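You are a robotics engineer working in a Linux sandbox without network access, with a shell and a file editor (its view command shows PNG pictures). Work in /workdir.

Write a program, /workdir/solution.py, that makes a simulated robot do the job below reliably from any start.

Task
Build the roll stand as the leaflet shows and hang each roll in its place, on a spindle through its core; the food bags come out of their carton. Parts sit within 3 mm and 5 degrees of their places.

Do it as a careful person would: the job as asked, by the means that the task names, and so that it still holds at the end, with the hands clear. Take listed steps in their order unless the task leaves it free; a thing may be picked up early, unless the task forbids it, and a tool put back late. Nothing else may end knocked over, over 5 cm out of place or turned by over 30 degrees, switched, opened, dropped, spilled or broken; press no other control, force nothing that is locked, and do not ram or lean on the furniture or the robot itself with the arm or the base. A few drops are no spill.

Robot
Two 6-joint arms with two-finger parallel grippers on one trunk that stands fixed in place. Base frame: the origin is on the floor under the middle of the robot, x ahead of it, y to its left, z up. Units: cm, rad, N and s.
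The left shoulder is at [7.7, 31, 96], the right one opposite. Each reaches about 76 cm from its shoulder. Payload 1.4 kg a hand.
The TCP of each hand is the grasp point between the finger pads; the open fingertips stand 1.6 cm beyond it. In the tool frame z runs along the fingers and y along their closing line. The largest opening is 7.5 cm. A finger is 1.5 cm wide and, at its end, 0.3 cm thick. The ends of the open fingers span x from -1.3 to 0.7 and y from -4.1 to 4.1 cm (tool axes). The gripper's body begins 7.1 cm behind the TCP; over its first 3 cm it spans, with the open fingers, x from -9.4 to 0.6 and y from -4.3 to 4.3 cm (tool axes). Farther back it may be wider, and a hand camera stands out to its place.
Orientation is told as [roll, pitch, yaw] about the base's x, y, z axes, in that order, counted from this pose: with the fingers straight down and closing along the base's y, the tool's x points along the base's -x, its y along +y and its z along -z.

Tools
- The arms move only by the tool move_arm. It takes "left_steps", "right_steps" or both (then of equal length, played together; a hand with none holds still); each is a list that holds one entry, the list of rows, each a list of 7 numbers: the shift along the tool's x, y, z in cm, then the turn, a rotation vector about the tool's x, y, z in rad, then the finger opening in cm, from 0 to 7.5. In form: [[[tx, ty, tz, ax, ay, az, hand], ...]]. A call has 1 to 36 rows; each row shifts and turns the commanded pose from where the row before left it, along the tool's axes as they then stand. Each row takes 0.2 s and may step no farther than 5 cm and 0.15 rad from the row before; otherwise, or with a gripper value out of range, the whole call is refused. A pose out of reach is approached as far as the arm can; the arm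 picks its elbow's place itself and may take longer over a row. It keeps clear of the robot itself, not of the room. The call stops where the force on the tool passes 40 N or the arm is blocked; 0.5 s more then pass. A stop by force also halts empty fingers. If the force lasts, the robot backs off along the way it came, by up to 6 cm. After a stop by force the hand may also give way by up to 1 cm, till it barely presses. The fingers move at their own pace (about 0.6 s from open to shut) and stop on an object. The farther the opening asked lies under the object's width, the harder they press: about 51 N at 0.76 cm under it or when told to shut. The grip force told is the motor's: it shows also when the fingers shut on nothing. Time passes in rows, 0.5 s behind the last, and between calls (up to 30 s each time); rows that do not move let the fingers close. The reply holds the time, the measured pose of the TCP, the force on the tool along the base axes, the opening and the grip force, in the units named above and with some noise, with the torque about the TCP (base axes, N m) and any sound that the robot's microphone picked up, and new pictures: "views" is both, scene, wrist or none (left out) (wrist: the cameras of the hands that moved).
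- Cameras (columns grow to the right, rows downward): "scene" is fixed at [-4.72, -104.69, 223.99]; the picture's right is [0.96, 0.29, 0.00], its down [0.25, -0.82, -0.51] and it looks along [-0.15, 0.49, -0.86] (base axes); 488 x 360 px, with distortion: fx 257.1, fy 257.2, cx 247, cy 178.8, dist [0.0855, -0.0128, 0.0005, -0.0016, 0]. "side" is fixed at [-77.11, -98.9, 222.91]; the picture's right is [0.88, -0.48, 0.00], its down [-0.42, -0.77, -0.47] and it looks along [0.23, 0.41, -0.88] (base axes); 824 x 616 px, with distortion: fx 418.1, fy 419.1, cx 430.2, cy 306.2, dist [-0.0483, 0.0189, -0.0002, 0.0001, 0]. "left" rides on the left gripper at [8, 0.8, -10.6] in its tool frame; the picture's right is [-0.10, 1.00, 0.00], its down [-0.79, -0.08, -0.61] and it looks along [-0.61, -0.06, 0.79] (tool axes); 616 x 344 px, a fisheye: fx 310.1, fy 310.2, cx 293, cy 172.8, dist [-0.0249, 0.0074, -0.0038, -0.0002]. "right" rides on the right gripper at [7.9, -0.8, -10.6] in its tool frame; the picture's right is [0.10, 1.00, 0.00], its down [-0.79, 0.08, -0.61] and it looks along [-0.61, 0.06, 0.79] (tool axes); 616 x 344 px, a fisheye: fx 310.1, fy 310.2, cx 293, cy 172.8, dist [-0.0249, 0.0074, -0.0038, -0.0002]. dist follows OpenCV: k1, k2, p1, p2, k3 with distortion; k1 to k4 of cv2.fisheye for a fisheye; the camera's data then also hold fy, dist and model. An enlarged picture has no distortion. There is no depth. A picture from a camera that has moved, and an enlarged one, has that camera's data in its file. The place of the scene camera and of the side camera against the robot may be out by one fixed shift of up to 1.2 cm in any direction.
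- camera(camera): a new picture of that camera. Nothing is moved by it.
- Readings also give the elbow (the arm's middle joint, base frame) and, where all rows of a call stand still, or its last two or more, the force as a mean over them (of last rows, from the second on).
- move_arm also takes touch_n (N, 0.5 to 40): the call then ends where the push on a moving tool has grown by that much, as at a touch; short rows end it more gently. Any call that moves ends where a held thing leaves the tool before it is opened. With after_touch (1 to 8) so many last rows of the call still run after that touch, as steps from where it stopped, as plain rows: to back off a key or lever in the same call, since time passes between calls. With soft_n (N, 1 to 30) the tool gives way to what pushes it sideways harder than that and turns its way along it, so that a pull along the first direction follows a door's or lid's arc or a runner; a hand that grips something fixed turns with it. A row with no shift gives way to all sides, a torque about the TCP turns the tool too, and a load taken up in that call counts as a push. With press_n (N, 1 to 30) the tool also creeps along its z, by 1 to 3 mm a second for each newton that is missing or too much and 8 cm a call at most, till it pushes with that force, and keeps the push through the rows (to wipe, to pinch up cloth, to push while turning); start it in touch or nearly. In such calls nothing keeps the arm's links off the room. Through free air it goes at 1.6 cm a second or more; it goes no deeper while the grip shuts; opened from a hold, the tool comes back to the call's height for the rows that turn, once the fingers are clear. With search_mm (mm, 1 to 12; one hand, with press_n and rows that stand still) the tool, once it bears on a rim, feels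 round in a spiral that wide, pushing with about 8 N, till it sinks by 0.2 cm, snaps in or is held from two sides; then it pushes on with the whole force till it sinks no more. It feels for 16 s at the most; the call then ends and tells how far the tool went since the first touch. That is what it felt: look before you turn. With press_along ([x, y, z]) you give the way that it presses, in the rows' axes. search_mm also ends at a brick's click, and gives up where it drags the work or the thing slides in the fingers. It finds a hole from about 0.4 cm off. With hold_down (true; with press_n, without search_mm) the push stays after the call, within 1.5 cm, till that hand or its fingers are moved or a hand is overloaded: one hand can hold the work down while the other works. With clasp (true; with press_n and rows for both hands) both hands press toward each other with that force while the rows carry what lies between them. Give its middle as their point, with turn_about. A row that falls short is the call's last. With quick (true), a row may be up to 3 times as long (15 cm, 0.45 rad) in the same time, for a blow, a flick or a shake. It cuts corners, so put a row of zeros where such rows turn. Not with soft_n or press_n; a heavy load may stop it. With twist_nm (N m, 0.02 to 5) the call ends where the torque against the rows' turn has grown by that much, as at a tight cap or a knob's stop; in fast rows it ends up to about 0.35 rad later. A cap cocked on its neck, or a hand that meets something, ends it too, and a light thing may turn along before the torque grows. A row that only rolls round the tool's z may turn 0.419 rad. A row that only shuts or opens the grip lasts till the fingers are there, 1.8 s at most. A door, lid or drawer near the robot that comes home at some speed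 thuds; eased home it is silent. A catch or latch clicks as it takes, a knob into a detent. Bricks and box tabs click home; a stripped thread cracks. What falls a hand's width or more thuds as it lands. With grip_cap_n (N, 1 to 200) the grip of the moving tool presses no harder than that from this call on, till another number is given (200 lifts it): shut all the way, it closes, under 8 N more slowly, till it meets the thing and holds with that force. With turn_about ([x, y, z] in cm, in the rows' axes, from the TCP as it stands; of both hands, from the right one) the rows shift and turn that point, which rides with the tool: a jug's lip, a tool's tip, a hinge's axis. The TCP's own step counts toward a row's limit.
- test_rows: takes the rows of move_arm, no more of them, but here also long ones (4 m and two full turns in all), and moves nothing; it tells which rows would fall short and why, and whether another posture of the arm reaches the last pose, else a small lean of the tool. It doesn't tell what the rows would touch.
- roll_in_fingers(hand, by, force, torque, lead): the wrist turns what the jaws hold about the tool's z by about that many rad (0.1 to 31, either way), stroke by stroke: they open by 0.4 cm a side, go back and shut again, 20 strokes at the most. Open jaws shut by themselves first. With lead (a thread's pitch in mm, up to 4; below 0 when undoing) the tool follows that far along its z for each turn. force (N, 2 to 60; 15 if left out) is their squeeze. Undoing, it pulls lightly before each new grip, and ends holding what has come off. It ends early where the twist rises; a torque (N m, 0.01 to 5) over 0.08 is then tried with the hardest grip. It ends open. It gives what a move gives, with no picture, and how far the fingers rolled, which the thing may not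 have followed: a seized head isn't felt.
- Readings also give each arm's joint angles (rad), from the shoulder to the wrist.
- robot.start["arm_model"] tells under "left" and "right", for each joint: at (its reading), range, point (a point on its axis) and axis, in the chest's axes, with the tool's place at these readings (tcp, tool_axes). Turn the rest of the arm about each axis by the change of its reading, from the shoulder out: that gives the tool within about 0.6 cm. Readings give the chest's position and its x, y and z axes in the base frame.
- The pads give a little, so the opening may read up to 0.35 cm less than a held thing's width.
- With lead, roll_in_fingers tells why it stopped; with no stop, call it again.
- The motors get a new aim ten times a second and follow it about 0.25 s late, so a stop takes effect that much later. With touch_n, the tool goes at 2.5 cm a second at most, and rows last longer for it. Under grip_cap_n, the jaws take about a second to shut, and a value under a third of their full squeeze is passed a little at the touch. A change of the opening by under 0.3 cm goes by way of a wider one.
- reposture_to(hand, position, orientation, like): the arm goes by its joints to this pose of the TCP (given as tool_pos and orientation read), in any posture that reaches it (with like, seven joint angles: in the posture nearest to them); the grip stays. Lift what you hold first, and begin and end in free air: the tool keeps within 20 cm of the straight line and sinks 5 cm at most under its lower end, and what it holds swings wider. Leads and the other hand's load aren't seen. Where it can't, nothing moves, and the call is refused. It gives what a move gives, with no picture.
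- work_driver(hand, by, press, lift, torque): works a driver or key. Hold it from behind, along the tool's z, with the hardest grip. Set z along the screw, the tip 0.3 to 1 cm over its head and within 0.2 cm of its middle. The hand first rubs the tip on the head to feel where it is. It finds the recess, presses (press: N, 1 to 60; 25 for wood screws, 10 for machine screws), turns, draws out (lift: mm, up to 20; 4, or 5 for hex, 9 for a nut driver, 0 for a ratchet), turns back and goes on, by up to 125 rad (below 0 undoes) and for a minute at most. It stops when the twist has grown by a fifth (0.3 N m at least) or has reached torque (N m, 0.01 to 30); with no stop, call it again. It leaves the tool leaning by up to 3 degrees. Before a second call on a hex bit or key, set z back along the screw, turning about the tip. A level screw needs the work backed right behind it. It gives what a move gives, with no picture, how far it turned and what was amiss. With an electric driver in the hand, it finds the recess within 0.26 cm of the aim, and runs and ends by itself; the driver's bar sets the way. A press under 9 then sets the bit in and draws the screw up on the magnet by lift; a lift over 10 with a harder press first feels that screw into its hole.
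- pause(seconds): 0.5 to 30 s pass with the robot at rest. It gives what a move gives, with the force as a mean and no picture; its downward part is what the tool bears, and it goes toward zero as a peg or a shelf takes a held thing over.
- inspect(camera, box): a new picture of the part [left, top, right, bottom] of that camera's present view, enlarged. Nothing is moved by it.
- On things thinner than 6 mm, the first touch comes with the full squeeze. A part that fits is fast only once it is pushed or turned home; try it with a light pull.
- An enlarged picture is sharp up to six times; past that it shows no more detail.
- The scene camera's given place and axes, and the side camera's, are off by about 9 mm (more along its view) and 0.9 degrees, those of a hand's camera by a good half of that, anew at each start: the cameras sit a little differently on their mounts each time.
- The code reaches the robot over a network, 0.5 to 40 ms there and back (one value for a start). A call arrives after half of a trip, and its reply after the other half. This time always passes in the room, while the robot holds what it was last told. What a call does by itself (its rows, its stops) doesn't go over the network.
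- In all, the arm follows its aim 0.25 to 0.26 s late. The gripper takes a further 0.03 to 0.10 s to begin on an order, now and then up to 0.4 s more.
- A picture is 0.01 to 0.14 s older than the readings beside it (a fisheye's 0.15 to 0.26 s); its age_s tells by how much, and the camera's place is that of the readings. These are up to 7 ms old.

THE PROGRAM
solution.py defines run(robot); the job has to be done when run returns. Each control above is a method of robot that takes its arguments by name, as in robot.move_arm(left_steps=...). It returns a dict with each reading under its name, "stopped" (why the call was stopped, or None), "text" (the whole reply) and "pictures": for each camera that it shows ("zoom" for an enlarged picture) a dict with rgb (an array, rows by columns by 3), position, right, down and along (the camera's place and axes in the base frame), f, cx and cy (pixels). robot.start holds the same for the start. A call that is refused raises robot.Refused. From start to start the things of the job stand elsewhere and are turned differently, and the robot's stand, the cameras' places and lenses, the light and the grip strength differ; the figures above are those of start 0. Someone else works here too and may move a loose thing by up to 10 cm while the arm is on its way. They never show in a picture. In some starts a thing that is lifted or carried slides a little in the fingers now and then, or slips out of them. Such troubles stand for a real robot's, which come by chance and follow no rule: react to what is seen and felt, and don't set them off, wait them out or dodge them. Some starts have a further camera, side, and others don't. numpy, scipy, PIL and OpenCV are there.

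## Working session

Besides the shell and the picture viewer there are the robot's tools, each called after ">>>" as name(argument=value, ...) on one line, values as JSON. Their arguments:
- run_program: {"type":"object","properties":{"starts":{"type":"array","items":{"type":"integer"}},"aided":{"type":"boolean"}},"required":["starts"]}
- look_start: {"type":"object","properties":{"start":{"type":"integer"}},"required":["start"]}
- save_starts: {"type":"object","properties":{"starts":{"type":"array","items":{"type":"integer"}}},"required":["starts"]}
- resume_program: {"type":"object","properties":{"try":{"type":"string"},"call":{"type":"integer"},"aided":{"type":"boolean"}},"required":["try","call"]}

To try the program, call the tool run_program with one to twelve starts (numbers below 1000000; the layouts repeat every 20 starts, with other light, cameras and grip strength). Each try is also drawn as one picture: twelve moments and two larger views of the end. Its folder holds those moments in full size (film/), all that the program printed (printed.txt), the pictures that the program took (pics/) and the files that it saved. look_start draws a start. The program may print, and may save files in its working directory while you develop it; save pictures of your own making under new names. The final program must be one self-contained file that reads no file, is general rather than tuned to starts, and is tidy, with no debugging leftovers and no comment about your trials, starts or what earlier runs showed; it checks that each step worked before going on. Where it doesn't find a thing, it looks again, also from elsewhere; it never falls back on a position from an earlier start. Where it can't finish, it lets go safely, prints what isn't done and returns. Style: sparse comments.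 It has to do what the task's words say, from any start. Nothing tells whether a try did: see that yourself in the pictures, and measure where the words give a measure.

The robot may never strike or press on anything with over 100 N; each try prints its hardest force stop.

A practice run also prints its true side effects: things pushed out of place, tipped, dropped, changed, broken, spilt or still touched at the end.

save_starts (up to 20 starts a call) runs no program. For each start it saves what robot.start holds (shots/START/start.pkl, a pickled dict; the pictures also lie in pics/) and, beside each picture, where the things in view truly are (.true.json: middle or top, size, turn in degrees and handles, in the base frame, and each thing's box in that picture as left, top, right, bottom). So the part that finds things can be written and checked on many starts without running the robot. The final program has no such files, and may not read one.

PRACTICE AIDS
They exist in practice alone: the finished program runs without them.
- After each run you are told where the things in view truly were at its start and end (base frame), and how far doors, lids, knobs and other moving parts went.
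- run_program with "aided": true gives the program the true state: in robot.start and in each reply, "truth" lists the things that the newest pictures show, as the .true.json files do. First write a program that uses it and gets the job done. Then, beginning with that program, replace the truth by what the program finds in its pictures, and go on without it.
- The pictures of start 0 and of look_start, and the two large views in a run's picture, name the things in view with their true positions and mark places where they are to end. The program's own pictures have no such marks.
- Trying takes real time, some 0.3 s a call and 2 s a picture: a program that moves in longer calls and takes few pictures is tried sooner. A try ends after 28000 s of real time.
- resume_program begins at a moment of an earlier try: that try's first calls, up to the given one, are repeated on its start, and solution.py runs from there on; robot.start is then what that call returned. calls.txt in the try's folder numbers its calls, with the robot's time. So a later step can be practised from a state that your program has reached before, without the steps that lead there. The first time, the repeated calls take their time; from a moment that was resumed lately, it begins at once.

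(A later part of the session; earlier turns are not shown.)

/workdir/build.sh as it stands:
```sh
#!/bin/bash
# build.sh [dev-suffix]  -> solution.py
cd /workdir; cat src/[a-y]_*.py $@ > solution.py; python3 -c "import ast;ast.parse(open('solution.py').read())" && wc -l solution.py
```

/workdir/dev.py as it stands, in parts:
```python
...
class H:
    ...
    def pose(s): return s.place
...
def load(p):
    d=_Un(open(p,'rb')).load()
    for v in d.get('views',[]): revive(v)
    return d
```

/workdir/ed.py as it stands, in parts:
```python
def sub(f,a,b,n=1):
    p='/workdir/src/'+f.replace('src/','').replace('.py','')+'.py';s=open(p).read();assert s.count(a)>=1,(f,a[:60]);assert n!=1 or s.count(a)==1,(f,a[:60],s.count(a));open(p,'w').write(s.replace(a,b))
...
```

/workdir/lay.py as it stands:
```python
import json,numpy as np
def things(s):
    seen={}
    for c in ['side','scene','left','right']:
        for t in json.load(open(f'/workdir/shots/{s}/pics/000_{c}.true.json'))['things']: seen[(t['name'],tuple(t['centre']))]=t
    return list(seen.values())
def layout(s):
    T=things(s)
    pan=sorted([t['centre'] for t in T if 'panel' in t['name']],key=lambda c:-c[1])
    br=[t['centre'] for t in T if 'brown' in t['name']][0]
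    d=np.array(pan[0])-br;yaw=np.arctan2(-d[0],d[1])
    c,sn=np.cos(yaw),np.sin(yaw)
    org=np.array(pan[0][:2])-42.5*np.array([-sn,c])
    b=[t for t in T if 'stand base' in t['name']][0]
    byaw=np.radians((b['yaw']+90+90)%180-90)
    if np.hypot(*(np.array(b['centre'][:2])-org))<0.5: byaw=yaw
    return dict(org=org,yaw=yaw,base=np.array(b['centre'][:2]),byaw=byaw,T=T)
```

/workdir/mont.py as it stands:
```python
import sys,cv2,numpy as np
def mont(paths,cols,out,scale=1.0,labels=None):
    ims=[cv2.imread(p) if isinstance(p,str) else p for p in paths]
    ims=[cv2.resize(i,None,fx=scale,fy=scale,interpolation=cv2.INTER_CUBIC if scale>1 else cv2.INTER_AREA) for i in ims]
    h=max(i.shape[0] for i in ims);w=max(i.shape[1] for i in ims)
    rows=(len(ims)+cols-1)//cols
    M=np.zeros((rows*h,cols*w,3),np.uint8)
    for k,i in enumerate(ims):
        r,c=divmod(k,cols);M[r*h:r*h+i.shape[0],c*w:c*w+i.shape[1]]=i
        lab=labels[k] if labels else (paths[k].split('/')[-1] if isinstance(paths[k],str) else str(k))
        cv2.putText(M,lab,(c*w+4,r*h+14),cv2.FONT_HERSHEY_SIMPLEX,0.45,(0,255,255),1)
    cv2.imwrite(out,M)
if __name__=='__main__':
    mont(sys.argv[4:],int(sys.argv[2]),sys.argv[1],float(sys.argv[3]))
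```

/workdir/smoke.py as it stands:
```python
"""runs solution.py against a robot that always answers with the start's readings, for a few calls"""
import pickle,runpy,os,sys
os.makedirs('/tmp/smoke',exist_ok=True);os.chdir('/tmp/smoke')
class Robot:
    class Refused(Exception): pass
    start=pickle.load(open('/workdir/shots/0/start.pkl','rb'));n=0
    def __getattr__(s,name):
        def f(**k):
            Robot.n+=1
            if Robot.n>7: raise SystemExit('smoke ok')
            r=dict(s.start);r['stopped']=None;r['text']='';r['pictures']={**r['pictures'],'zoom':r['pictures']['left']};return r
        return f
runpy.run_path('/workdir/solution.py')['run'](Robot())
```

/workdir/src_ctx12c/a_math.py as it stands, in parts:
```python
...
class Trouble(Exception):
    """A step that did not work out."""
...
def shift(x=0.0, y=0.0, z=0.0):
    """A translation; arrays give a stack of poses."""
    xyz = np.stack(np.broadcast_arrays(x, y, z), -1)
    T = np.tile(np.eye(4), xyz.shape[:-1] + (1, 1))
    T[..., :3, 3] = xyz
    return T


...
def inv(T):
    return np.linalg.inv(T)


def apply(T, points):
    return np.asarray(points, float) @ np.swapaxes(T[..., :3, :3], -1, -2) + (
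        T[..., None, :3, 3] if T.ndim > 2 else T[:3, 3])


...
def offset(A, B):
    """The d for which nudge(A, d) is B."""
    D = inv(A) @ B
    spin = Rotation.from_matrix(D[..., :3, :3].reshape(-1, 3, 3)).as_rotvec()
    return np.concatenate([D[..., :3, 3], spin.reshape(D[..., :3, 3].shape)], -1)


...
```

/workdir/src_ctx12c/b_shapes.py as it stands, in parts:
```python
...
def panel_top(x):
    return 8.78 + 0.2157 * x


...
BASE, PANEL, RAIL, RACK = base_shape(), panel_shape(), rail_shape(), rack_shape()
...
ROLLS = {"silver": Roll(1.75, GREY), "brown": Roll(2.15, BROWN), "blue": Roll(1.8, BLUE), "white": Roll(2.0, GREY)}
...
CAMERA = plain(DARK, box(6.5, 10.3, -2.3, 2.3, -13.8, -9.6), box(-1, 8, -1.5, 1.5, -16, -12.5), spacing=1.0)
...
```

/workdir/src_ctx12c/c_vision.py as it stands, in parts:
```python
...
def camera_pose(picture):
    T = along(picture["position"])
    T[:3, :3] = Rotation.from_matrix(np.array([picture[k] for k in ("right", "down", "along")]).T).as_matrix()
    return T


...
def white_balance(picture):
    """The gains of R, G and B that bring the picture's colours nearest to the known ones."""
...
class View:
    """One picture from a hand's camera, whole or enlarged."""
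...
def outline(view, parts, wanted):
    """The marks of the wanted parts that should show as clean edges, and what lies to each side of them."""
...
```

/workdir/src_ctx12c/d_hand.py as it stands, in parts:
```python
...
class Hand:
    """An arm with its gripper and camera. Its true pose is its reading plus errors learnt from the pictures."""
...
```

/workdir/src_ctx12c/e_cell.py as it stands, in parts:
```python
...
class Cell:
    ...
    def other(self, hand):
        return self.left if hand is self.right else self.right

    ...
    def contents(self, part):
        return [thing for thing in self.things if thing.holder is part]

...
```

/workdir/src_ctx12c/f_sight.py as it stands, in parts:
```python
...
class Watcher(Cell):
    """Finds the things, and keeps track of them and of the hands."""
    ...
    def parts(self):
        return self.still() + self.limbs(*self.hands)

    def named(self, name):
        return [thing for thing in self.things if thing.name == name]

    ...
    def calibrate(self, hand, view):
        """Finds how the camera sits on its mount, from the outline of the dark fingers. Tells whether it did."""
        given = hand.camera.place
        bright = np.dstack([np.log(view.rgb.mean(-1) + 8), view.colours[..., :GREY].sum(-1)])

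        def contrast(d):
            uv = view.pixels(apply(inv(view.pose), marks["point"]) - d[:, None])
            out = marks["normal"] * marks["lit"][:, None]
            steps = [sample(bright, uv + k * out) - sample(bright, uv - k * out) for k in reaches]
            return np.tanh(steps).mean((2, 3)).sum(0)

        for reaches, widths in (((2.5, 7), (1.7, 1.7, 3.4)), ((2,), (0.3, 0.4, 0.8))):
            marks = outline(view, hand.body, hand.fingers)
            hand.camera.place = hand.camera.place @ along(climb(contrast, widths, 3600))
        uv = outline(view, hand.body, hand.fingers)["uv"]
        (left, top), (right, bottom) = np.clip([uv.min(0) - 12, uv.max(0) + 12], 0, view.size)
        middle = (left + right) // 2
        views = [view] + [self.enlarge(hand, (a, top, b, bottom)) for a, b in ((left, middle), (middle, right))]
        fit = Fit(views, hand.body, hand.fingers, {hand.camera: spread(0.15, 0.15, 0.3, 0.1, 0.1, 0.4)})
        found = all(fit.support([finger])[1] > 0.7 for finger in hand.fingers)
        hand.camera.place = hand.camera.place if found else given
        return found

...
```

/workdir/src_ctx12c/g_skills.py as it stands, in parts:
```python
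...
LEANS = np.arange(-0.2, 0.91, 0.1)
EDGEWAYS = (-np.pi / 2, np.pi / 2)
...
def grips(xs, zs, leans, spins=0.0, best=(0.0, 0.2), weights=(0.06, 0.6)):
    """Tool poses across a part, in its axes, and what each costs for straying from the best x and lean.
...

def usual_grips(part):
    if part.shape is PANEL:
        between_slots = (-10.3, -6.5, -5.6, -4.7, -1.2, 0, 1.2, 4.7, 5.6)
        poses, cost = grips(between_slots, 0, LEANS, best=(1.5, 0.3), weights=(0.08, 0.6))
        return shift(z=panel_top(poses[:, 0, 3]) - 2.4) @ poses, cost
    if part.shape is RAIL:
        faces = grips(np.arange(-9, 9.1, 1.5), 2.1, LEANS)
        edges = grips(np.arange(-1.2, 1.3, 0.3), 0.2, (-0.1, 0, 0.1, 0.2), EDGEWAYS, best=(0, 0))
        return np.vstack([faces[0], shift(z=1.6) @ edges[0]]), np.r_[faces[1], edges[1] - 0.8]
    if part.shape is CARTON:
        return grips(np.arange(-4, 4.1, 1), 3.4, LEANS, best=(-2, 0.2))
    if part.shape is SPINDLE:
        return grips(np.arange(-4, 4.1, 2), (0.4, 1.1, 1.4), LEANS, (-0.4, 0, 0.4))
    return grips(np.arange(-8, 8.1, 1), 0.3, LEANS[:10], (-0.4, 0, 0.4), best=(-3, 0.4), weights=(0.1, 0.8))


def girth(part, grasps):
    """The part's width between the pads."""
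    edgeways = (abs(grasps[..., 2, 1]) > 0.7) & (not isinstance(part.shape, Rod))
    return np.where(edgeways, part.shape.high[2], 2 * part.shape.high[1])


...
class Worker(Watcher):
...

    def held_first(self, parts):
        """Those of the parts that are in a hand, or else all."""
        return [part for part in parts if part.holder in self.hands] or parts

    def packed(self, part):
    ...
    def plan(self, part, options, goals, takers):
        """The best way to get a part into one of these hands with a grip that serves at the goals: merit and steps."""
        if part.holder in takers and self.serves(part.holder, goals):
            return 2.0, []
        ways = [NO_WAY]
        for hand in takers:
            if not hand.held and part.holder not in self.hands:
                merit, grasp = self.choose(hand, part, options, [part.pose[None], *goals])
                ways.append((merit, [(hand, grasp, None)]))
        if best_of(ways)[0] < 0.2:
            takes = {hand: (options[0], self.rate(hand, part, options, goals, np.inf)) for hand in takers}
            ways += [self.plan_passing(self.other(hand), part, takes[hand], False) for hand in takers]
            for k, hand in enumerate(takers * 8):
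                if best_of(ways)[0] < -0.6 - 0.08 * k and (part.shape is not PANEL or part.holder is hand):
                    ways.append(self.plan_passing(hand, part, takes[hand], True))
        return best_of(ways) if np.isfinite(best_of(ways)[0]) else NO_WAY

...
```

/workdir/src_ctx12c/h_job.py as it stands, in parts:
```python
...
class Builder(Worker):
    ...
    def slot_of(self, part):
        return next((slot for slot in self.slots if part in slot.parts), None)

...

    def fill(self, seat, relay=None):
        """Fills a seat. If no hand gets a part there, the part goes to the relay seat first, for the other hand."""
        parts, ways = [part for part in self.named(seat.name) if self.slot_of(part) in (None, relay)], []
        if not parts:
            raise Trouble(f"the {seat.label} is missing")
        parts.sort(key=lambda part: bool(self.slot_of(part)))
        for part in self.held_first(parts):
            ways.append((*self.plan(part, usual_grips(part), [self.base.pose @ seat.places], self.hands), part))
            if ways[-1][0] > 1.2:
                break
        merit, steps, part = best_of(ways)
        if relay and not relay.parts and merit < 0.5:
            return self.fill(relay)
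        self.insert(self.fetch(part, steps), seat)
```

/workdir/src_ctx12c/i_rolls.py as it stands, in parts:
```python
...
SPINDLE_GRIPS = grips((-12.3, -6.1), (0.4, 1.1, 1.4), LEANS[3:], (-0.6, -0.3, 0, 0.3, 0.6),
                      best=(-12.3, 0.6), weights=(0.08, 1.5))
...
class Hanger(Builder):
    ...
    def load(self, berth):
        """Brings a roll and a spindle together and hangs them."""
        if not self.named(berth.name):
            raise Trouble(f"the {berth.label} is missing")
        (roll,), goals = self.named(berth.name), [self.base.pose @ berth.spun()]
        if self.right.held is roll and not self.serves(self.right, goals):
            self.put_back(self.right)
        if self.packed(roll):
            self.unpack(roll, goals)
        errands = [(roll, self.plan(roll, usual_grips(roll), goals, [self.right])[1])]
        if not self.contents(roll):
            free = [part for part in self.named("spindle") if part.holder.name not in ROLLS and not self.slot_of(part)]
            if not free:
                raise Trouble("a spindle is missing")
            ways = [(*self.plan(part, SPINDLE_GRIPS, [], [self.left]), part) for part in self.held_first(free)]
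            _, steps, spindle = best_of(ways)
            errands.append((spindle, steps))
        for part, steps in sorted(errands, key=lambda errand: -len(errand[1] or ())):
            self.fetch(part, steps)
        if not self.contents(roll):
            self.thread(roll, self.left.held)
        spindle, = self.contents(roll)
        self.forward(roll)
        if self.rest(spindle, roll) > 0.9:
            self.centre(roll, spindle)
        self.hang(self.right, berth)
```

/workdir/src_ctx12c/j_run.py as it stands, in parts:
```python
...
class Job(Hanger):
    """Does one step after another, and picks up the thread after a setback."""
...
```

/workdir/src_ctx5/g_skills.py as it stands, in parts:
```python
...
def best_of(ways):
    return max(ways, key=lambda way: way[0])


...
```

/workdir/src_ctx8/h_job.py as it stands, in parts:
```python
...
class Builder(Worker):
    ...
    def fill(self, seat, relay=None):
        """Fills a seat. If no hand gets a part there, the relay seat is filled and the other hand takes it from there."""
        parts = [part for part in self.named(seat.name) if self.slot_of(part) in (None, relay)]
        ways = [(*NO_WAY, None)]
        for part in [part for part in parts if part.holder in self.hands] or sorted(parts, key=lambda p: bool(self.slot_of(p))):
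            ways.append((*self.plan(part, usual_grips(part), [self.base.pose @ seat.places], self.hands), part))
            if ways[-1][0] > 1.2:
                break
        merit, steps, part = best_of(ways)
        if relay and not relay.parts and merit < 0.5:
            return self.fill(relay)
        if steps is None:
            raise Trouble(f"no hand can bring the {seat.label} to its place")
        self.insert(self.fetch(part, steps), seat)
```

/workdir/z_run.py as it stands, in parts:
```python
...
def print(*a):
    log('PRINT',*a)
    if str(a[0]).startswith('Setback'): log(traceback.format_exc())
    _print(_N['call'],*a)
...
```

```bash
cd /workdir && cat t_dd.py; cat z_dev.py | head -90; cat z_run.py; ls runs/030_start*/*.pkl | tr '\n' ' '
```

```text
import sys
from dev import *
d=load(sys.argv[1]);c=d['cell'];part=d['part'];views=d['views']
tp=Job.try_place
def t(s,part,views,doubt):
    p0=part.place;m=tp(s,part,views,doubt)
    if m>0.2: print(p0[:3,3],'->',part.place[:3,3],round(np.degrees(heading(part.place))),'merit %.2f'%m,'like %.2f'%likeness(part,views,[o for o in s.still() if o is not part]),s.plausible(part))
    return m
Job.try_place=t
print(len(views),c.detect(part,views,d['guesses']),part.place[:3,3])
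if len(sys.argv)>2:
    part.place=flat_pose(*map(float,sys.argv[2:5]),np.radians(float(sys.argv[5])));print('truth',c.try_place(part,views,FOUND))
ims=[draw(v,c.still()+[part],[part],sc=1) for v in views]
while len(ims)%3: ims.append(0*ims[0])
cv2.imwrite('v/a.png',cv2.resize(np.vstack([np.hstack(ims[k:k+3]) for k in range(0,len(ims),3)]),None,fx=0.85,fy=0.85,interpolation=cv2.INTER_AREA))


# ================================================================ development only
import pickle, time, traceback, os
np.set_printoptions(precision=2, suppress=True, linewidth=200)
import warnings; warnings.filterwarnings('ignore')
_T0 = time.time(); _LOG = open("log.txt", "w"); _N = dict(call=0, look=0, t=0.0); _TRUTH = {}
def log(*a):
    _LOG.write(' '.join([f"c{_N['call']}", *map(str, a)]) + '\n'); _LOG.flush()
def _v(v, n=2): return ','.join(f"{round(float(x), n) + 0:g}" for x in v)
def _fmt(T):
    return f"({_v(T[:3, 3], 1)}|{_v(np.degrees(Rotation.from_matrix(T[:3, :3]).as_euler('xyz')), 0)})"
def _d(d):
    return f"({_v(d[:3])}|{_v(np.degrees(d[3:]), 1)})"
class _Robot:
    def __init__(self, robot): self._r = robot; self.start = robot.start; self.Refused = robot.Refused
    def __getattr__(self, name):
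        def f(**kw):
            r = getattr(self._r, name)(**kw); _N['call'] += 1; _N['t'] = r.get('t', _N['t'])
            if 'truth' in r:
                tr = r['truth']; _TRUTH['now'] = tr['things'] if isinstance(tr, dict) else tr
            for k, p in r.get('pictures', {}).items(): _N['pic_' + k] = p
            odd = [l for l in r['text'].split('\n') if not l.startswith(('left_', 'right_', 't:', 'chest', 'left joints', 'right joints')) and l.strip()]
            odd = [l for l in odd if not l.startswith('stops so far')]
            if name == 'move_arm' and (r['stopped'] or (odd and not r.get('pictures'))): log('   reply', r['stopped'], odd)
            return r
        return f
def _overlay(view, parts, wanted):
    m = outline(view, parts, wanted); im = cv2.resize((255 * np.clip(view.rgb[..., ::-1] / 255, 0, 1) ** 0.7).astype(np.uint8), None, fx=1.5, fy=1.5, interpolation=cv2.INTER_CUBIC)
    if len(m['uv']):
        pl, me = edges_near(view, m, 4, 3); hit = ((np.abs(pl) < 1.3) & (me > 0.06)).any(1)
        for uv, h in zip(m['uv'], hit):
            cv2.circle(im, tuple(((uv + .5) * 24 - 8).astype(int)), 13, (0, 255, 0) if h else (0, 0, 255), -1, cv2.LINE_AA, 4)
    return im
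class _Pick(pickle.Pickler):
    def persistent_id(self, o):
        if isinstance(o, _Robot): return 'robot'
        if isinstance(o, Shape):
            for k, v in _SHAPES.items():
                if v is o: return k
        if isinstance(o, type) and o.__name__ in globals() and globals()[o.__name__] is o and o.__module__ == Part.__module__: return 'class:' + o.__name__
    def reducer_override(self, o):
        if isinstance(o, View): return _blank, (View,), {k: (v.astype(np.uint8) if k == 'rgb' else v) for k, v in {**o.__dict__, 'rgb': o.rgb.clip(0, 255).round()}.items() if k not in ('colours', 'akin')}
        return NotImplemented
_blank = object.__new__
_SHAPES = {**{k: v for k, v in globals().items() if isinstance(v, Shape)}, **{'roll:' + k: v for k, v in ROLLS.items()}, **{f'finger:{k}': v for k, v in FINGERS.items()}}
def dump(name, o):
    with open(name + '.pkl', 'wb') as f: _Pick(f).dump(o)
_fit_init = Fit.__init__
def _fit(self, views, parts, wanted, doubts, *a, **k):
    t = time.time(); _N['look'] += 1; n = _N['look']
    if KEEP: dump(f"fit{n:03d}", dict(views=views, parts=parts, wanted=wanted, doubts=doubts))
    _fit_init(self, views, parts, wanted, doubts, *a, **k)
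    if any(m.name == 'camera' and m.holder is None for m in doubts): _N['look'] -= 1; return
    log(f" fit{n} {time.time() - t:.1f}s", *[f"{c}:{s:.2f}" for c, s in (self.support(wanted, v) for v in views)])
    for m, o in zip(self.movers, self.origins):
        ps = [p for p in wanted if p.rides(m)] if isinstance(m, Part) else []
        sup = ' '.join(f"{c}:{s:.2f}" for c, s in (self.support(ps), self.support(ps, across=True))) if ps else ''
        minor = isinstance(m, Part) and m.doubt is not None and np.allclose(doubts[m], loosened(m, m.doubt))
        log(f"    {'~' if minor else '*'}{m.name} {_d(offset(o, m.place))} sd {_d(np.sqrt(np.diag(self.doubt(m))))} {sup}")
    cv2.imwrite(f"fit{n:03d}.jpg", np.vstack([cv2.resize(i, (924, i.shape[0] * 924 // i.shape[1])) for i in (_overlay(v, parts, wanted) for v in views)]), [cv2.IMWRITE_JPEG_QUALITY, 85])
Fit.__init__ = _fit
KEEP = True
def _trace(cls, *names):
    for name in names:
        def wrap_(f, name=name):
            def g(self, *a, **k):
                def show(x): return x.label if hasattr(x, 'label') else x.name if hasattr(x, 'name') else _fmt(x) if isinstance(x, np.ndarray) and x.shape == (4, 4) else f"{x:.2f}" if isinstance(x, float) else x if isinstance(x, (str, int, bool)) else '.'
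                log(name, *map(show, a), {kk: show(v) for kk, v in k.items()} or '')
                try: r = f(self, *a, **k)
                except Trouble as e:
                    log('  !!', name, e); raise
                if name in ('settle', 'slide', 'go'):
                    h = a[0]; tg = [x for x in a[1:] if isinstance(x, np.ndarray)][-1]
                    log('    ->', r or '', 'off', _d(offset(tg, h.pose) @ block_diag(tg[:3, :3].T, tg[:3, :3].T)), 'F', _v(h.force, 0), 'w', h.width)
                elif name == 'jaws': log('    -> w', a[0].width)
                elif isinstance(r, (float, bool, str, int, np.bool_)): log('    ->', round(r, 2) if isinstance(r, float) else r, *([_fmt(a[0].place)] if name == 'try_place' else []))
                return r
            return g
        if hasattr(cls, name): setattr(cls, name, wrap_(getattr(cls, name)))
_trace(Job,'go','park','calibrate','find_board','watch','slide','settle','jaws','find','scan','try_place','let_go','insert','align','fill','recheck','rise',
       'review','aim','lodge','take_bearings','lift','put_down','put_back','show','line_up','run_in','thread','centre','hang','unpack','move_carton','load','enter','audit','seek','sight','forget','locate')
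_ex=Job.examine
def _exx(s,hands,doubts):
    r=_ex(s,hands,doubts)
    if any(isinstance(p.shape,Rod) for p in doubts):
        if s.base in doubts: log('    EXAM',bool(r),len(r.views) if r else '',*[f"{p.name} {(inv(s.base.pose)@p.pose)[1,3]:.2f} sd {np.sqrt(r.doubt(p)[0,0]) if r else 0:.2f}" for p in doubts if p is not s.base])
        else:
            a,b=doubts;log('    AIM',bool(r),len(r.views) if r else '','tip',_v(apply(inv(a.pose)@b.pose,[SPINDLE_HALF,0,0]),2),*([r.support([b]),'sd',_v(np.sqrt(np.diag(carried(r.doubt(b),shift(SPINDLE_HALF))))[:3],2)] if r else []))
    return r
_KEY=dict(base='stand base',panel='panel',rail='rail',spindle='spindle',carton='carton',silver='silver',brown='brown',blue='blue',white='white')
def _true_board(T):
    pan=sorted([t['centre'] for t in T if 'panel' in t['name']],key=lambda c:-c[1]);br=[t['centre'] for t in T if 'brown' in t['name']]
    if len(pan)<2 or not br: return None
    d=np.array(pan[0])-br[0];yaw=np.arctan2(-d[0],d[1])
    return flat_pose(*(np.array(pan[0][:2])-42.5*np.array([-np.sin(yaw),np.cos(yaw)])),BOARD_Z,yaw)
def _truth(self,parts,tag='=TRUE'):
    B=_TRUTH.get('board')
    if B is None or 'now' not in _TRUTH: return
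    for p in parts:
        if not isinstance(p,Part): continue
        mid=apply(inv(self.board.pose)@p.pose,(p.shape.low+p.shape.high)/2)
        c=[(apply(inv(B),t['centre']),t) for t in _TRUTH['now'] if _KEY.get(p.name,'?') in t['name'] and not (p.name=='white' and 'carton' in t['name'])]
        if c:
            v,t=min(c,key=lambda a:np.linalg.norm(a[0]-mid))
            dy=(np.degrees(heading(inv(self.board.pose)@p.pose))-t['yaw']+np.degrees(heading(B))+45)%90-45
            bad=np.linalg.norm(mid-v)>(1.5 if p.name=='carton' else 0.7) or (abs(dy)>3 and abs(p.pose[2,0])<0.5 and abs(p.pose[2,1])<0.2)
            log(f"    {'WRONG' if bad and tag=='=SEEN' else tag} {p.name} ({_v(v,1)}) tilt {t['tilt']} h {t['foot_top_z'][1]-t['foot_top_z'][0]:.1f} err ({_v(mid-v,1)}|{dy:.1f})")
def _after(name,fn):
    old=getattr(Job,name)
    def g(self,*a,**k):
        r=old(self,*a,**k);fn(self,r,*a,**k);return r
    setattr(Job,name,g)
def _before(name,fn):
    old=getattr(Job,name)
    def g(self,*a,**k):
        fn(self,*a,**k);return old(self,*a,**k)
    setattr(Job,name,g)
_after('recheck',lambda s,r,hands,doubts,views=None:_truth(s,list(doubts)+[t for t in s.limbs(*s.hands) if t in s.things and t not in doubts],'=SEEN' if r else '=TRUE'))
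_after('spot',lambda s,r,part,g:r and (log('FOUND',part.name,_fmt(part.place)),_truth(s,[part],'=SEEN')))
_after('find',lambda s,r,part,g:r or log('NOTFOUND',part.name))
_before('let_go',lambda s,hand,holder:log('RELEASE',hand.held.name,_d(offset(np.eye(4),inv(holder.pose)@hand.held.pose)),'F',_v(hand.force,0)))
_before('take',lambda s,hand,part,g:log('TAKE',hand.name,part.name,f"x{-g[0,3]*np.sign(g[0,0]):.1f} z{g[2,3]:.1f} l{np.arcsin(-g[0,2]*np.sign(g[0,0])):.1f} s{np.arcsin(g[2,1]):.1f}"))
def _dump(s,what):
    keep,s.recent=s.recent,[];dump(f"step{_N['call']:03d}",dict(cell=s,truth=_TRUTH,n=_N));s.recent=keep;log(what,f"t={_N['t']:.0f}")
_before('step',lambda s:_dump(s,'STEP'))
_before('recover',lambda s,n:_dump(s,f'RECOVER {n}'))
_rel=Job.relocate
def _r(s,part,views,bias):
    p=part.place;dump(f"reloc{_N['call']:03d}",dict(cell=s,part=part,views=views,truth=_TRUTH));_rel(s,part,views,bias);log('RELOCATE',part.name,_d(offset(p,part.place)))
Job.relocate=_r
_det=Job.detect
def _dd(s,part,views,guesses):
    if s.base is not None and (_N['call']>36 or part.name in ('carton','white','spindle')): dump(f"det{_N['call']:03d}{part.name}",dict(cell=s,part=part,views=views,guesses=guesses,truth=_TRUTH))
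    return _det(s,part,views,guesses)
Job.detect=_dd
_LAST={}
def _moved(s,r,control,**k):
    B=_TRUTH.get('board')
    if B is None or not r.get('pictures') or 'now' not in _TRUTH: return
    held=[(t.name,apply(inv(s.board.pose)@t.pose,(t.shape.low+t.shape.high)/2)) for t in s.things if any(t.rides(h) for h in s.hands)]
    for t in _TRUTH['now']:
        c=apply(inv(B),t['centre']);old=_LAST.setdefault(t['name'],[])
        if any(_KEY[n] in t['name'] and np.linalg.norm(m-c)<8 for n,m in held): continue
        if all(np.linalg.norm(c-o)>0.22 for o in old):
            if _N['call']>30: log('    MOVED',t['name'],_v(c,1),'tilt',t['tilt'],'near',_v(min(old,key=lambda o:np.linalg.norm(o-c)),1) if old else '')
            old.append(c)
_after('call',_moved)
_rack=Job.in_rack
def _rk(s,part):
    r=_rack(s,part);log('RACK',part.name,_fmt(part.place),r);return r
Job.in_rack=_rk
_print=print
def print(*a):
    log('PRINT',*a)
    if str(a[0]).startswith('Setback'): log(traceback.format_exc())
    _print(_N['call'],*a)
KEEP=False
class _Un(pickle.Unpickler):
    def persistent_load(s,k): return None if k=='robot' else globals()[k[6:]] if k.startswith('class:') else _SHAPES.get(k)
RESUME=None
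#RESUME#
_run=run
def run(robot):
    global Job
    r=_Robot(robot)
    if RESUME:
        d=_Un(open(RESUME,'rb')).load();c=d['cell'];c.robot=r;c.recent=[];_TRUTH.update(d['truth']);_N.update(d['n'])
        _J=Job;Job=lambda r:c
    elif 'truth' in robot.start:
        tr=robot.start['truth'];_TRUTH['board']=_true_board(tr['things'] if isinstance(tr,dict) else tr)
    try: _run(r)
    except Exception as e: log(traceback.format_exc());_print('CRASH',_N['call'],repr(e))
    _print(_N['call'],_N['t'],round(time.time()-_T0))
runs/030_start1/det034carton.pkl runs/030_start1/det034white.pkl runs/030_start1/det051panel.pkl runs/030_start1/det054panel.pkl runs/030_start1/det058panel.pkl runs/030_start1/det061panel.pkl runs/030_start1/det064panel.pkl runs/030_start1/det067panel.pkl runs/030_start1/det070panel.pkl runs/030_start1/det073panel.pkl runs/030_start1/det076panel.pkl runs/030_start1/det079panel.pkl runs/030_start1/det082panel.pkl runs/030_start1/det103panel.pkl runs/030_start1/det106panel.pkl runs/030_start1/det110panel.pkl runs/030_start1/det113panel.pkl runs/030_start1/det116panel.pkl runs/030_start1/det119panel.pkl runs/030_start1/det122panel.pkl runs/030_start1/det125panel.pkl runs/030_start1/det128panel.pkl runs/030_start1/det131panel.pkl runs/030_start1/det134panel.pkl runs/030_start1/det137panel.pkl runs/030_start1/det140panel.pkl runs/030_start1/det143panel.pkl runs/030_start1/det146panel.pkl runs/030_start1/det149panel.pkl runs/030_start1/det152panel.pkl runs/030_start1/det155panel.pkl runs/030_start1/det158panel.pkl runs/030_start1/step034.pkl runs/030_start1/step044.pkl runs/030_start1/step082.pkl runs/030_start1/step094.pkl runs/030_start1/step158.pkl runs/030_start1/step185.pkl runs/030_start11/det033carton.pkl runs/030_start11/det033white.pkl runs/030_start11/det050panel.pkl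 runs/030_start11/det053panel.pkl runs/030_start11/det057panel.pkl runs/030_start11/step033.pkl runs/030_start11/step043.pkl runs/030_start11/step057.pkl runs/030_start11/step092.pkl runs/030_start13/det035carton.pkl runs/030_start13/det035white.pkl runs/030_start13/det053panel.pkl runs/030_start13/det056panel.pkl runs/030_start13/det060panel.pkl runs/030_start13/det063panel.pkl runs/030_start13/det066panel.pkl runs/030_start13/det069panel.pkl runs/030_start13/det072panel.pkl runs/030_start13/det075panel.pkl runs/030_start13/det078panel.pkl runs/030_start13/det123panel.pkl runs/030_start13/det126panel.pkl runs/030_start13/step035.pkl runs/030_start13/step046.pkl runs/030_start13/step078.pkl runs/030_start13/step117.pkl runs/030_start13/step126.pkl runs/030_start16/det033carton.pkl runs/030_start16/det033white.pkl runs/030_start16/det052panel.pkl runs/030_start16/det055panel.pkl runs/030_start16/det059panel.pkl runs/030_start16/det092panel.pkl runs/030_start16/reloc047.pkl runs/030_start16/reloc089.pkl runs/030_start16/step033.pkl runs/030_start16/step044.pkl runs/030_start16/step059.pkl runs/030_start16/step086.pkl runs/030_start16/step092.pkl runs/030_start3/det037blue.pkl runs/030_start3/det037brown.pkl runs/030_start3/det037carton.pkl runs/030_start3/det037silver.pkl runs/030_start3/det037white.pkl runs/030_start3/det054panel.pkl runs/030_start3/det057panel.pkl runs/030_start3/det061panel.pkl runs/030_start3/det064panel.pkl runs/030_start3/det067panel.pkl runs/030_start3/det070panel.pkl runs/030_start3/det073panel.pkl runs/030_start3/det110panel.pkl runs/030_start3/reloc101.pkl runs/030_start3/reloc103.pkl runs/030_start3/step037.pkl runs/030_start3/step047.pkl runs/030_start3/step073.pkl runs/030_start3/step097.pkl runs/030_start3/step105.pkl runs/030_start3/step110.pkl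 runs/030_start6/det034carton.pkl runs/030_start6/det034white.pkl runs/030_start6/det053panel.pkl runs/030_start6/det056panel.pkl runs/030_start6/det060panel.pkl runs/030_start6/det063panel.pkl runs/030_start6/det066panel.pkl runs/030_start6/det069panel.pkl runs/030_start6/det072panel.pkl runs/030_start6/det075panel.pkl runs/030_start6/det078panel.pkl runs/030_start6/det081panel.pkl runs/030_start6/det084panel.pkl runs/030_start6/det122panel.pkl runs/030_start6/det125panel.pkl runs/030_start6/det128panel.pkl runs/030_start6/det131panel.pkl runs/030_start6/det134panel.pkl runs/030_start6/det137panel.pkl runs/030_start6/det140panel.pkl runs/030_start6/det143panel.pkl runs/030_start6/step034.pkl runs/030_start6/step046.pkl runs/030_start6/step084.pkl runs/030_start6/step115.pkl runs/030_start6/step143.pkl runs/030_start8/det033carton.pkl runs/030_start8/det033white.pkl runs/030_start8/det052panel.pkl runs/030_start8/det055panel.pkl runs/030_start8/det058panel.pkl runs/030_start8/det061panel.pkl runs/030_start8/det064panel.pkl runs/030_start8/det067panel.pkl runs/030_start8/det070panel.pkl runs/030_start8/det104panel.pkl runs/030_start8/det107panel.pkl runs/030_start8/det111panel.pkl runs/030_start8/reloc046.pkl runs/030_start8/reloc101.pkl runs/030_start8/step033.pkl runs/030_start8/step043.pkl runs/030_start8/step070.pkl runs/030_start8/step098.pkl runs/030_start8/step111.pkl runs/030_start9/det034carton.pkl runs/030_start9/det034white.pkl runs/030_start9/det051panel.pkl runs/030_start9/det054panel.pkl runs/030_start9/det058panel.pkl runs/030_start9/det061panel.pkl runs/030_start9/det064panel.pkl runs/030_start9/det067panel.pkl runs/030_start9/det070panel.pkl runs/030_start9/det073panel.pkl runs/030_start9/det076panel.pkl runs/030_start9/det079panel.pkl runs/030_start9/det082panel.pkl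 runs/030_start9/det122panel.pkl runs/030_start9/det125panel.pkl runs/030_start9/det129panel.pkl runs/030_start9/step034.pkl runs/030_start9/step044.pkl runs/030_start9/step082.pkl runs/030_start9/step115.pkl runs/030_start9/step129.pkl 
```

```bash
cd /workdir && cat > t_cal2.py <<'E'
from dev import *
from PIL import Image
import sys
start=pickle.load(open('shots/8/start.pkl','rb'))
pic=json.load(open('runs/031_start208/pics/025_right.json'));pic['rgb']=np.array(Image.open('runs/031_start208/pics/025_right.png').convert('RGB'))
pic={k:(np.array(v) if isinstance(v,list) else v) for k,v in pic.items()}
for n in range(4):
    h=Hand('right',start)
    for f,s in zip(h.fingers,(-1,1)): f.place=shift(y=s*3.0)
    h.place=camera_pose(pic)@inv(h.camera.place);given=h.camera.place
    v=View(pic,h.camera,white_balance(pic))
    class C: enlarge=lambda s,hand,box:v
    try: r=Watcher.calibrate(C(),h,v)
    except Exception as e: r=repr(e)[:60]
    print(r,offset(given,h.camera.place)[:3],'inside own camera body:',CAMERA.low,CAMERA.high,h.camera.place[:3,3])
E
python3 t_cal2.py
```

```text
ValueError('zero-size array to reduction operation minimum w [ 0.69  0.15 -4.2 ] inside own camera body: [ -1.   -2.3 -16. ] [10.3  2.3 -9.6] [ 10.52  -0.42 -13.84]
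True [ 0.05 -0.06 -0.96] inside own camera body: [ -1.   -2.3 -16. ] [10.3  2.3 -9.6] [  8.66  -0.89 -11.15]
True [ 0.05 -0.06 -0.96] inside own camera body: [ -1.   -2.3 -16. ] [10.3  2.3 -9.6] [  8.66  -0.89 -11.15]
ValueError('zero-size array to reduction operation minimum w [ 0.69  0.15 -4.2 ] inside own camera body: [ -1.   -2.3 -16. ] [10.3  2.3 -9.6] [ 10.52  -0.43 -13.84]
```

```bash
cd /workdir && cat ed.py | head -20; cat > e.py <<'E'
from ed import *
f='src/f_sight.py'
sub(f,"        given = hand.camera.place\n","        given, jaws = hand.camera.place, hand.body[:3]\n")
sub(f,"marks = outline(view, hand.body, hand.fingers)","marks = outline(view, jaws, hand.fingers)")
sub(f,"uv = outline(view, hand.body, hand.fingers)","uv = outline(view, jaws, hand.fingers)")
f='src/g_skills.py'
sub(f,"""        return shift(z=panel_top(poses[:, 0, 3]) - 2.4) @ poses, cost
""","""        faces = shift(z=panel_top(poses[:, 0, 3]) - 2.4) @ poses
        edges, more = grips((-12.8, -12.2, -11.6, 10.4, 11, 11.6), (0.3, 0.8, 1.25), LEANS[:8], EDGEWAYS, weights=(0, 1))
        edges = shift(z=height_at(part, edges) / 2) @ edges
        low_end = edges[:, 0, 3] < 0
        return np.vstack([faces, edges[low_end]]), np.r_[cost, more[low_end]]
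""")
sub(f,'''def usual_grips(part):''','''def height_at(part, grasps):
    """The part's height at the higher side of the pads, which reach farther forward than back."""
    if part.shape is PANEL:
        return panel_top(grasps[..., 0, 3] - 0.5 * grasps[..., 0, 0] + 0.9)
    return part.shape.high[2]


def usual_grips(part):''')
sub(f,"np.where(edgeways, part.shape.high[2], 2 * part.shape.high[1])","np.where(edgeways, height_at(part, grasps), 2 * part.shape.high[1])")
sub(f,"""            for k, hand in enumerate(takers * 8):
                if best_of(ways)[0] < -0.6 - 0.08 * k and (part.shape is not PANEL or part.holder is hand):
""","""            standing = part.shape is PANEL and part.pose[2, 2] > 0.95
            for k, hand in enumerate(takers * 8):
                if best_of(ways)[0] < -0.6 - 0.08 * k and (not standing or part.holder is hand):
""")
E
python3 e.py && python3 t_cal2.py && cat > t_fp.py <<'E'
from dev import *
import sys
for f in sys.argv[1:]:
    d=load(f);c=d['cell']
    ps=[p for p in c.named('panel') if p.pose[2,2]<0.9]
    T=[t for t in d['truth']['now'] if 'panel' in t['name'] and t['tilt']>20]
    print(f,[(t['tilt'],apply(inv(d['truth']['board']),t['centre']).round(1)) for t in T],'base',c.base.pose[:2,3])
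    for p in ps:
        t=time.time();print('  ',(inv(c.board.pose)@p.pose)[:3,3],np.degrees(Rotation.from_matrix(p.pose[:3,:3]).as_euler('xyz')).round())
        for seat in c.grooves:
            m,steps=c.plan(p,usual_grips(p),[c.base.pose@seat.places],c.hands)
            print('  ',seat.label,round(m,2),[(h.name,g[:3,3].round(1).tolist(),round(g[2,1],1)) for h,g,_ in steps or []],round(time.time()-t,1))
E
python3 t_fp.py runs/030_start11/step057.pkl runs/030_start13/step126.pkl runs/030_start16/step059.pkl runs/030_start3/step073.pkl runs/030_start6/step143.pkl runs/030_start8/step070.pkl runs/030_start9/step129.pkl
```

```text
def sub(f,a,b,n=1):
    p='/workdir/src/'+f.replace('src/','').replace('.py','')+'.py';s=open(p).read();assert s.count(a)>=1,(f,a[:60]);assert n!=1 or s.count(a)==1,(f,a[:60],s.count(a));open(p,'w').write(s.replace(a,b))
def between(f,a,b,new):
    p='/workdir/src/'+f.replace('src/','').replace('.py','')+'.py';s=open(p).read();i=s.index(a);j=s.index(b,i) if b else len(s);open(p,'w').write(s[:i]+new+s[j:])
False [-0.  0.  0.] inside own camera body: [ -1.   -2.3 -16. ] [10.3  2.3 -9.6] [  8.02  -0.88 -10.43]
True [ 0.05 -0.06 -0.96] inside own camera body: [ -1.   -2.3 -16. ] [10.3  2.3 -9.6] [  8.66  -0.89 -11.15]
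True [ 0.05 -0.06 -0.96] inside own camera body: [ -1.   -2.3 -16. ] [10.3  2.3 -9.6] [  8.66  -0.89 -11.15]
False [-0.  0.  0.] inside own camera body: [ -1.   -2.3 -16. ] [10.3  2.3 -9.6] [  8.02  -0.88 -10.43]
runs/030_start11/step057.pkl [] base [50.55 10.36]
runs/030_start13/step126.pkl [(85, array([ 9.2, 14.3,  3.2]))] base [51.28  1.8 ]
   [ 8.26 20.09  2.72] [85.  0. 10.]
   right panel 0.24 [('left', [-12.2, 1.2, 3.2], np.float64(-1.0)), ('right', [1.2, 0.0, 6.6], np.float64(0.0))] 1.0
   left panel -0.79 [('left', [-11.6, 1.2, 3.3], np.float64(-1.0)), ('right', [-11.6, -0.3, 3.3], np.float64(1.0)), ('left', [1.2, 0.0, 6.6], np.float64(0.0))] 10.8
runs/030_start16/step059.pkl [(92, array([16.6,  3.4,  1.9]))] base [45.54 -2.72]
   [14.23  8.91  2.19] [92.  5. 23.]
   right panel -inf [] 12.2
   left panel -inf [] 24.1
runs/030_start3/step073.pkl [(44, array([11.2, 11.6,  4.7]))] base [51.88  1.64]
   [11.23 16.86  1.33] [39.  7. -5.]
   right panel 1.26 [('left', [-4.7, 0.0, 5.4], np.float64(0.0))] 0.1
   left panel 1.26 [('left', [-4.7, 0.0, 5.4], np.float64(0.0))] 0.1
runs/030_start6/step143.pkl [(90, array([ 7.3, 24.6,  2.9]))] base [46.1   7.41]
   [ 7.41 30.67  2.76] [90. -1. -3.]
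   right panel -inf [] 11.8
   left panel -inf [] 23.2
runs/030_start8/step070.pkl [(90, array([ 5.8, -0.7,  2.1]))] base [48.   -3.93]
   [5.78 4.58 2.71] [93.  0. -4.]
   right panel 0.78 [('left', [-12.2, 1.2, 3.2], np.float64(-1.0)), ('right', [1.2, 0.0, 6.6], np.float64(0.0))] 1.4
   left panel 0.17 [('left', [-12.2, 1.2, 3.2], np.float64(-1.0)), ('right', [-4.7, 0.0, 5.4], np.float64(0.0))] 3.2
runs/030_start9/step129.pkl [(91, array([11.3, 19.1,  2.5]))] base [36.77 10.82]
   [ 9.71 24.6   2.92] [91.  8. 16.]
   right panel 0.72 [('left', [-11.6, 0.3, 3.3], np.float64(-1.0)), ('right', [1.2, 0.0, 6.6], np.float64(0.0))] 1.0
   left panel -0.47 [('left', [-11.6, 0.8, 3.3], np.float64(-1.0)), ('right', [-12.2, -0.3, 3.2], np.float64(1.0)), ('left', [1.2, 0.0, 6.6], np.float64(0.0))] 2.5
```

```bash
cd /workdir && cat > z_drop.py <<'E'
# test harness: lets parts fall in mid-carry, to exercise the recovery
import random
_RND=random.SystemRandom();_DROP=dict(left=dict(DROP_COUNT),n=0,done=0)
_call=Job.call
def _c(s,control,**k):
    for h in s.hands:
        rows=k.get(h.name+'_steps',[[]])[0]
        kind=h.held and ('roll' if h.held.name in ROLLS else h.held.name)
        if _DROP['left'].get(kind) and len(rows)>5 and s.other(h).held is not h.held:
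            for i,r in enumerate(rows[:-4]):
                if np.linalg.norm(r[:3])>0.6 and r[6]<h.girth and _RND.random()<1/DROP_ROWS[kind]:
                    _DROP['left'][kind]-=1;_DROP['done']+=1;log('DROP',h.held.name,h.name,i,len(rows));_print(_N['call'],'DROP',h.held.name,'loaded'*bool(s.contents(h.held)))
                    for r in rows[i:i+3]: r[6]=min(7.5,h.girth+1.2)
                    break
    return _call(s,control,**k)
Job.call=_c
class _End(BaseException): pass
_st=Job.step
def _s(s):
    if _DROP['done'] and sum(bool(x.parts) for x in s.slots)>=STOP_AT: raise _End('recovered')
    return _st(s)
Job.step=_s
_rc=Job.recover
def _rr(s,n):
    if n>MAX_SETBACKS: raise _End('gave up')
    return _rc(s,n)
Job.recover=_rr
_run2=run
def run(robot):
    try: _run2(robot)
    except _End as e: _print(e,_N['call'])
E
cat > z_opt.py <<'E'
DROP_COUNT=dict(rail=1,spindle=1,roll=2);DROP_ROWS=dict(panel=20,rail=45,spindle=50,roll=70);MAX_SETBACKS=4;STOP_AT=9
E
cat > e.py <<'E'
from ed import *
f='src/g_skills.py'
sub(f,'''    def held_first(self, parts):
        """Those of the parts that are in a hand, or else all."""
        return [part for part in parts if part.holder in self.hands] or parts
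''','''    def held_first(self, parts):
        """Those of the parts that are in a hand, or else all."""
        return [part for part in parts if part.holder in self.hands] or parts
''')
f='src/h_job.py'
sub(f,'''        parts, ways = [part for part in self.named(seat.name) if self.slot_of(part) in (None, relay)], []
        if not parts:
            raise Trouble(f"the {seat.label} is missing")
        parts.sort(key=lambda part: bool(self.slot_of(part)))
        for part in self.held_first(parts):
            ways.append((*self.plan(part, usual_grips(part), [self.base.pose @ seat.places], self.hands), part))
            if ways[-1][0] > 1.2:
                break
        merit, steps, part = best_of(ways)
''','''        parts = [part for part in self.named(seat.name) if self.slot_of(part) in (None, relay)]
        if not parts:
            raise Trouble(f"the {seat.label} is missing")
        merit, steps, part = self.pick(parts, usual_grips(parts[0]), [self.base.pose @ seat.places], self.hands)
''')
sub(f,'''    def fill(self, seat, relay=None):''','''    def pick(self, parts, options, goals, takers):
        """The merit and the plan for the best of these like parts, and that part. A fallen one may be in the way."""
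        fallen, ways = [part for part in parts if part.home is not None and not self.slot_of(part)], []
        for part in self.held_first(sorted(parts, key=lambda part: bool(self.slot_of(part)) - (part in fallen))):
            ways.append((*self.plan(part, options, goals, takers), part))
            if part in fallen and ways[-1][1]:
                return ways[-1]
            if ways[-1][0] > (1.2 if goals else 2):
                break
        return best_of(ways)

    def fill(self, seat, relay=None):''')
f='src/i_rolls.py'
sub(f,'''            ways = [(*self.plan(part, SPINDLE_GRIPS, [], [self.left]), part) for part in self.held_first(free)]
            _, steps, spindle = best_of(ways)
''','''            _, steps, spindle = self.pick(free, SPINDLE_GRIPS, [], [self.left])
''')
E
python3 e.py; grep -n "slipped" -B22 -A8 src/e_cell.py | sed -n 1,70p; grep -n "def forget" -A14 src/e_cell.py src/f_sight.py
```

```text
55-        for some in np.array_split(poses, -(-len(poses) // 36)):
56-            steps = offset(np.concatenate([hand.command[None], some[:-1]]), some)
57-            rows = np.c_[steps, np.full(len(steps), hand.opening)].tolist()
58-            reply = self.call("move_arm", **{hand.name + "_steps": [rows]}, **options)
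59-            hand.command = some[-1]
60-            if reply["stopped"] or "as far as the arm can" in reply["text"]:
61-                hand.command = hand.reading
62-                return reply["stopped"] or "out of reach"
63-        return None
64-
65-    def follow(self, hand, path, pace, free=True, **options):
66-        """Goes along joint angles. In free air, what the arm falls short by is added to later commands."""
67-        stopped = self.send(hand, hand.rows(path, pace), **options)
68-        if free and not stopped:
69-            hand.lag = np.clip(hand.lag + 0.7 * (path[-1] - hand.q), -0.06, 0.06)
70-        self.check_hold(hand)
71-        return stopped
72-
73-    def check_hold(self, hand):
74-        if hand.held and hand.width < 0.5 * hand.girth:
75-            part, hand.held = hand.held, None
76-            self.forget(part)
77:            raise Trouble(f"the {part.name} slipped out of the {hand.name} hand")
78-
79-    def forget(self, part):
80-        """The part, and what goes with it, is no longer where it was thought to be."""
81-        part.put(part.pose, self.board)
82-        lost = [part] + [thing for thing in self.things if thing.rides(part) and thing is not part]
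83-        self.things = [thing for thing in self.things if thing not in lost]
84-        self.missing += lost
85-
src/e_cell.py:79:    def forget(self, part):
src/e_cell.py-80-        """The part, and what goes with it, is no longer where it was thought to be."""
src/e_cell.py-81-        part.put(part.pose, self.board)
src/e_cell.py-82-        lost = [part] + [thing for thing in self.things if thing.rides(part) and thing is not part]
src/e_cell.py-83-        self.things = [thing for thing in self.things if thing not in lost]
src/e_cell.py-84-        self.missing += lost
src/e_cell.py-85-
src/e_cell.py-86-    def contents(self, part):
src/e_cell.py-87-        return [thing for thing in self.things if thing.holder is part]
src/e_cell.py-88-
src/e_cell.py-89-    def reframe(self, rod, pose):
src/e_cell.py-90-        """Gives a round part other axes, and leaves it and its contents where they are."""
src/e_cell.py-91-        inside = [(thing, thing.pose) for thing in self.contents(rod)]
src/e_cell.py-92-        rod.doubt = carried(rod.doubt, inv(rod.pose) @ pose)
src/e_cell.py-93-        rod.put(pose, rod.holder)
--
src/f_sight.py:81:    def forget(self, part):
src/f_sight.py-82-        super().forget(part)
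src/f_sight.py-83-        self.recent = []
src/f_sight.py-84-
src/f_sight.py-85-    def parts(self):
src/f_sight.py-86-        return self.still() + self.limbs(*self.hands)
src/f_sight.py-87-
src/f_sight.py-88-    def named(self, name):
src/f_sight.py-89-        return [thing for thing in self.things if thing.name == name]
src/f_sight.py-90-
src/f_sight.py-91-    def shoot(self, *hands, balance=False):
src/f_sight.py-92-        rows = {hand.name + "_steps": [[[0.0] * 6 + [hand.opening]]] for hand in hands}
src/f_sight.py-93-        pictures = self.call("move_arm", views="wrist", **rows)["pictures"]
src/f_sight.py-94-        for hand in hands:
src/f_sight.py-95-            self.check_hold(hand)
```

```bash
cd /workdir && ./build.sh z_dev.py z_run.py z_opt.py z_drop.py && python3 smoke.py; cp -r src src_ctx13a
```

```text
2920 solution.py
smoke ok
```

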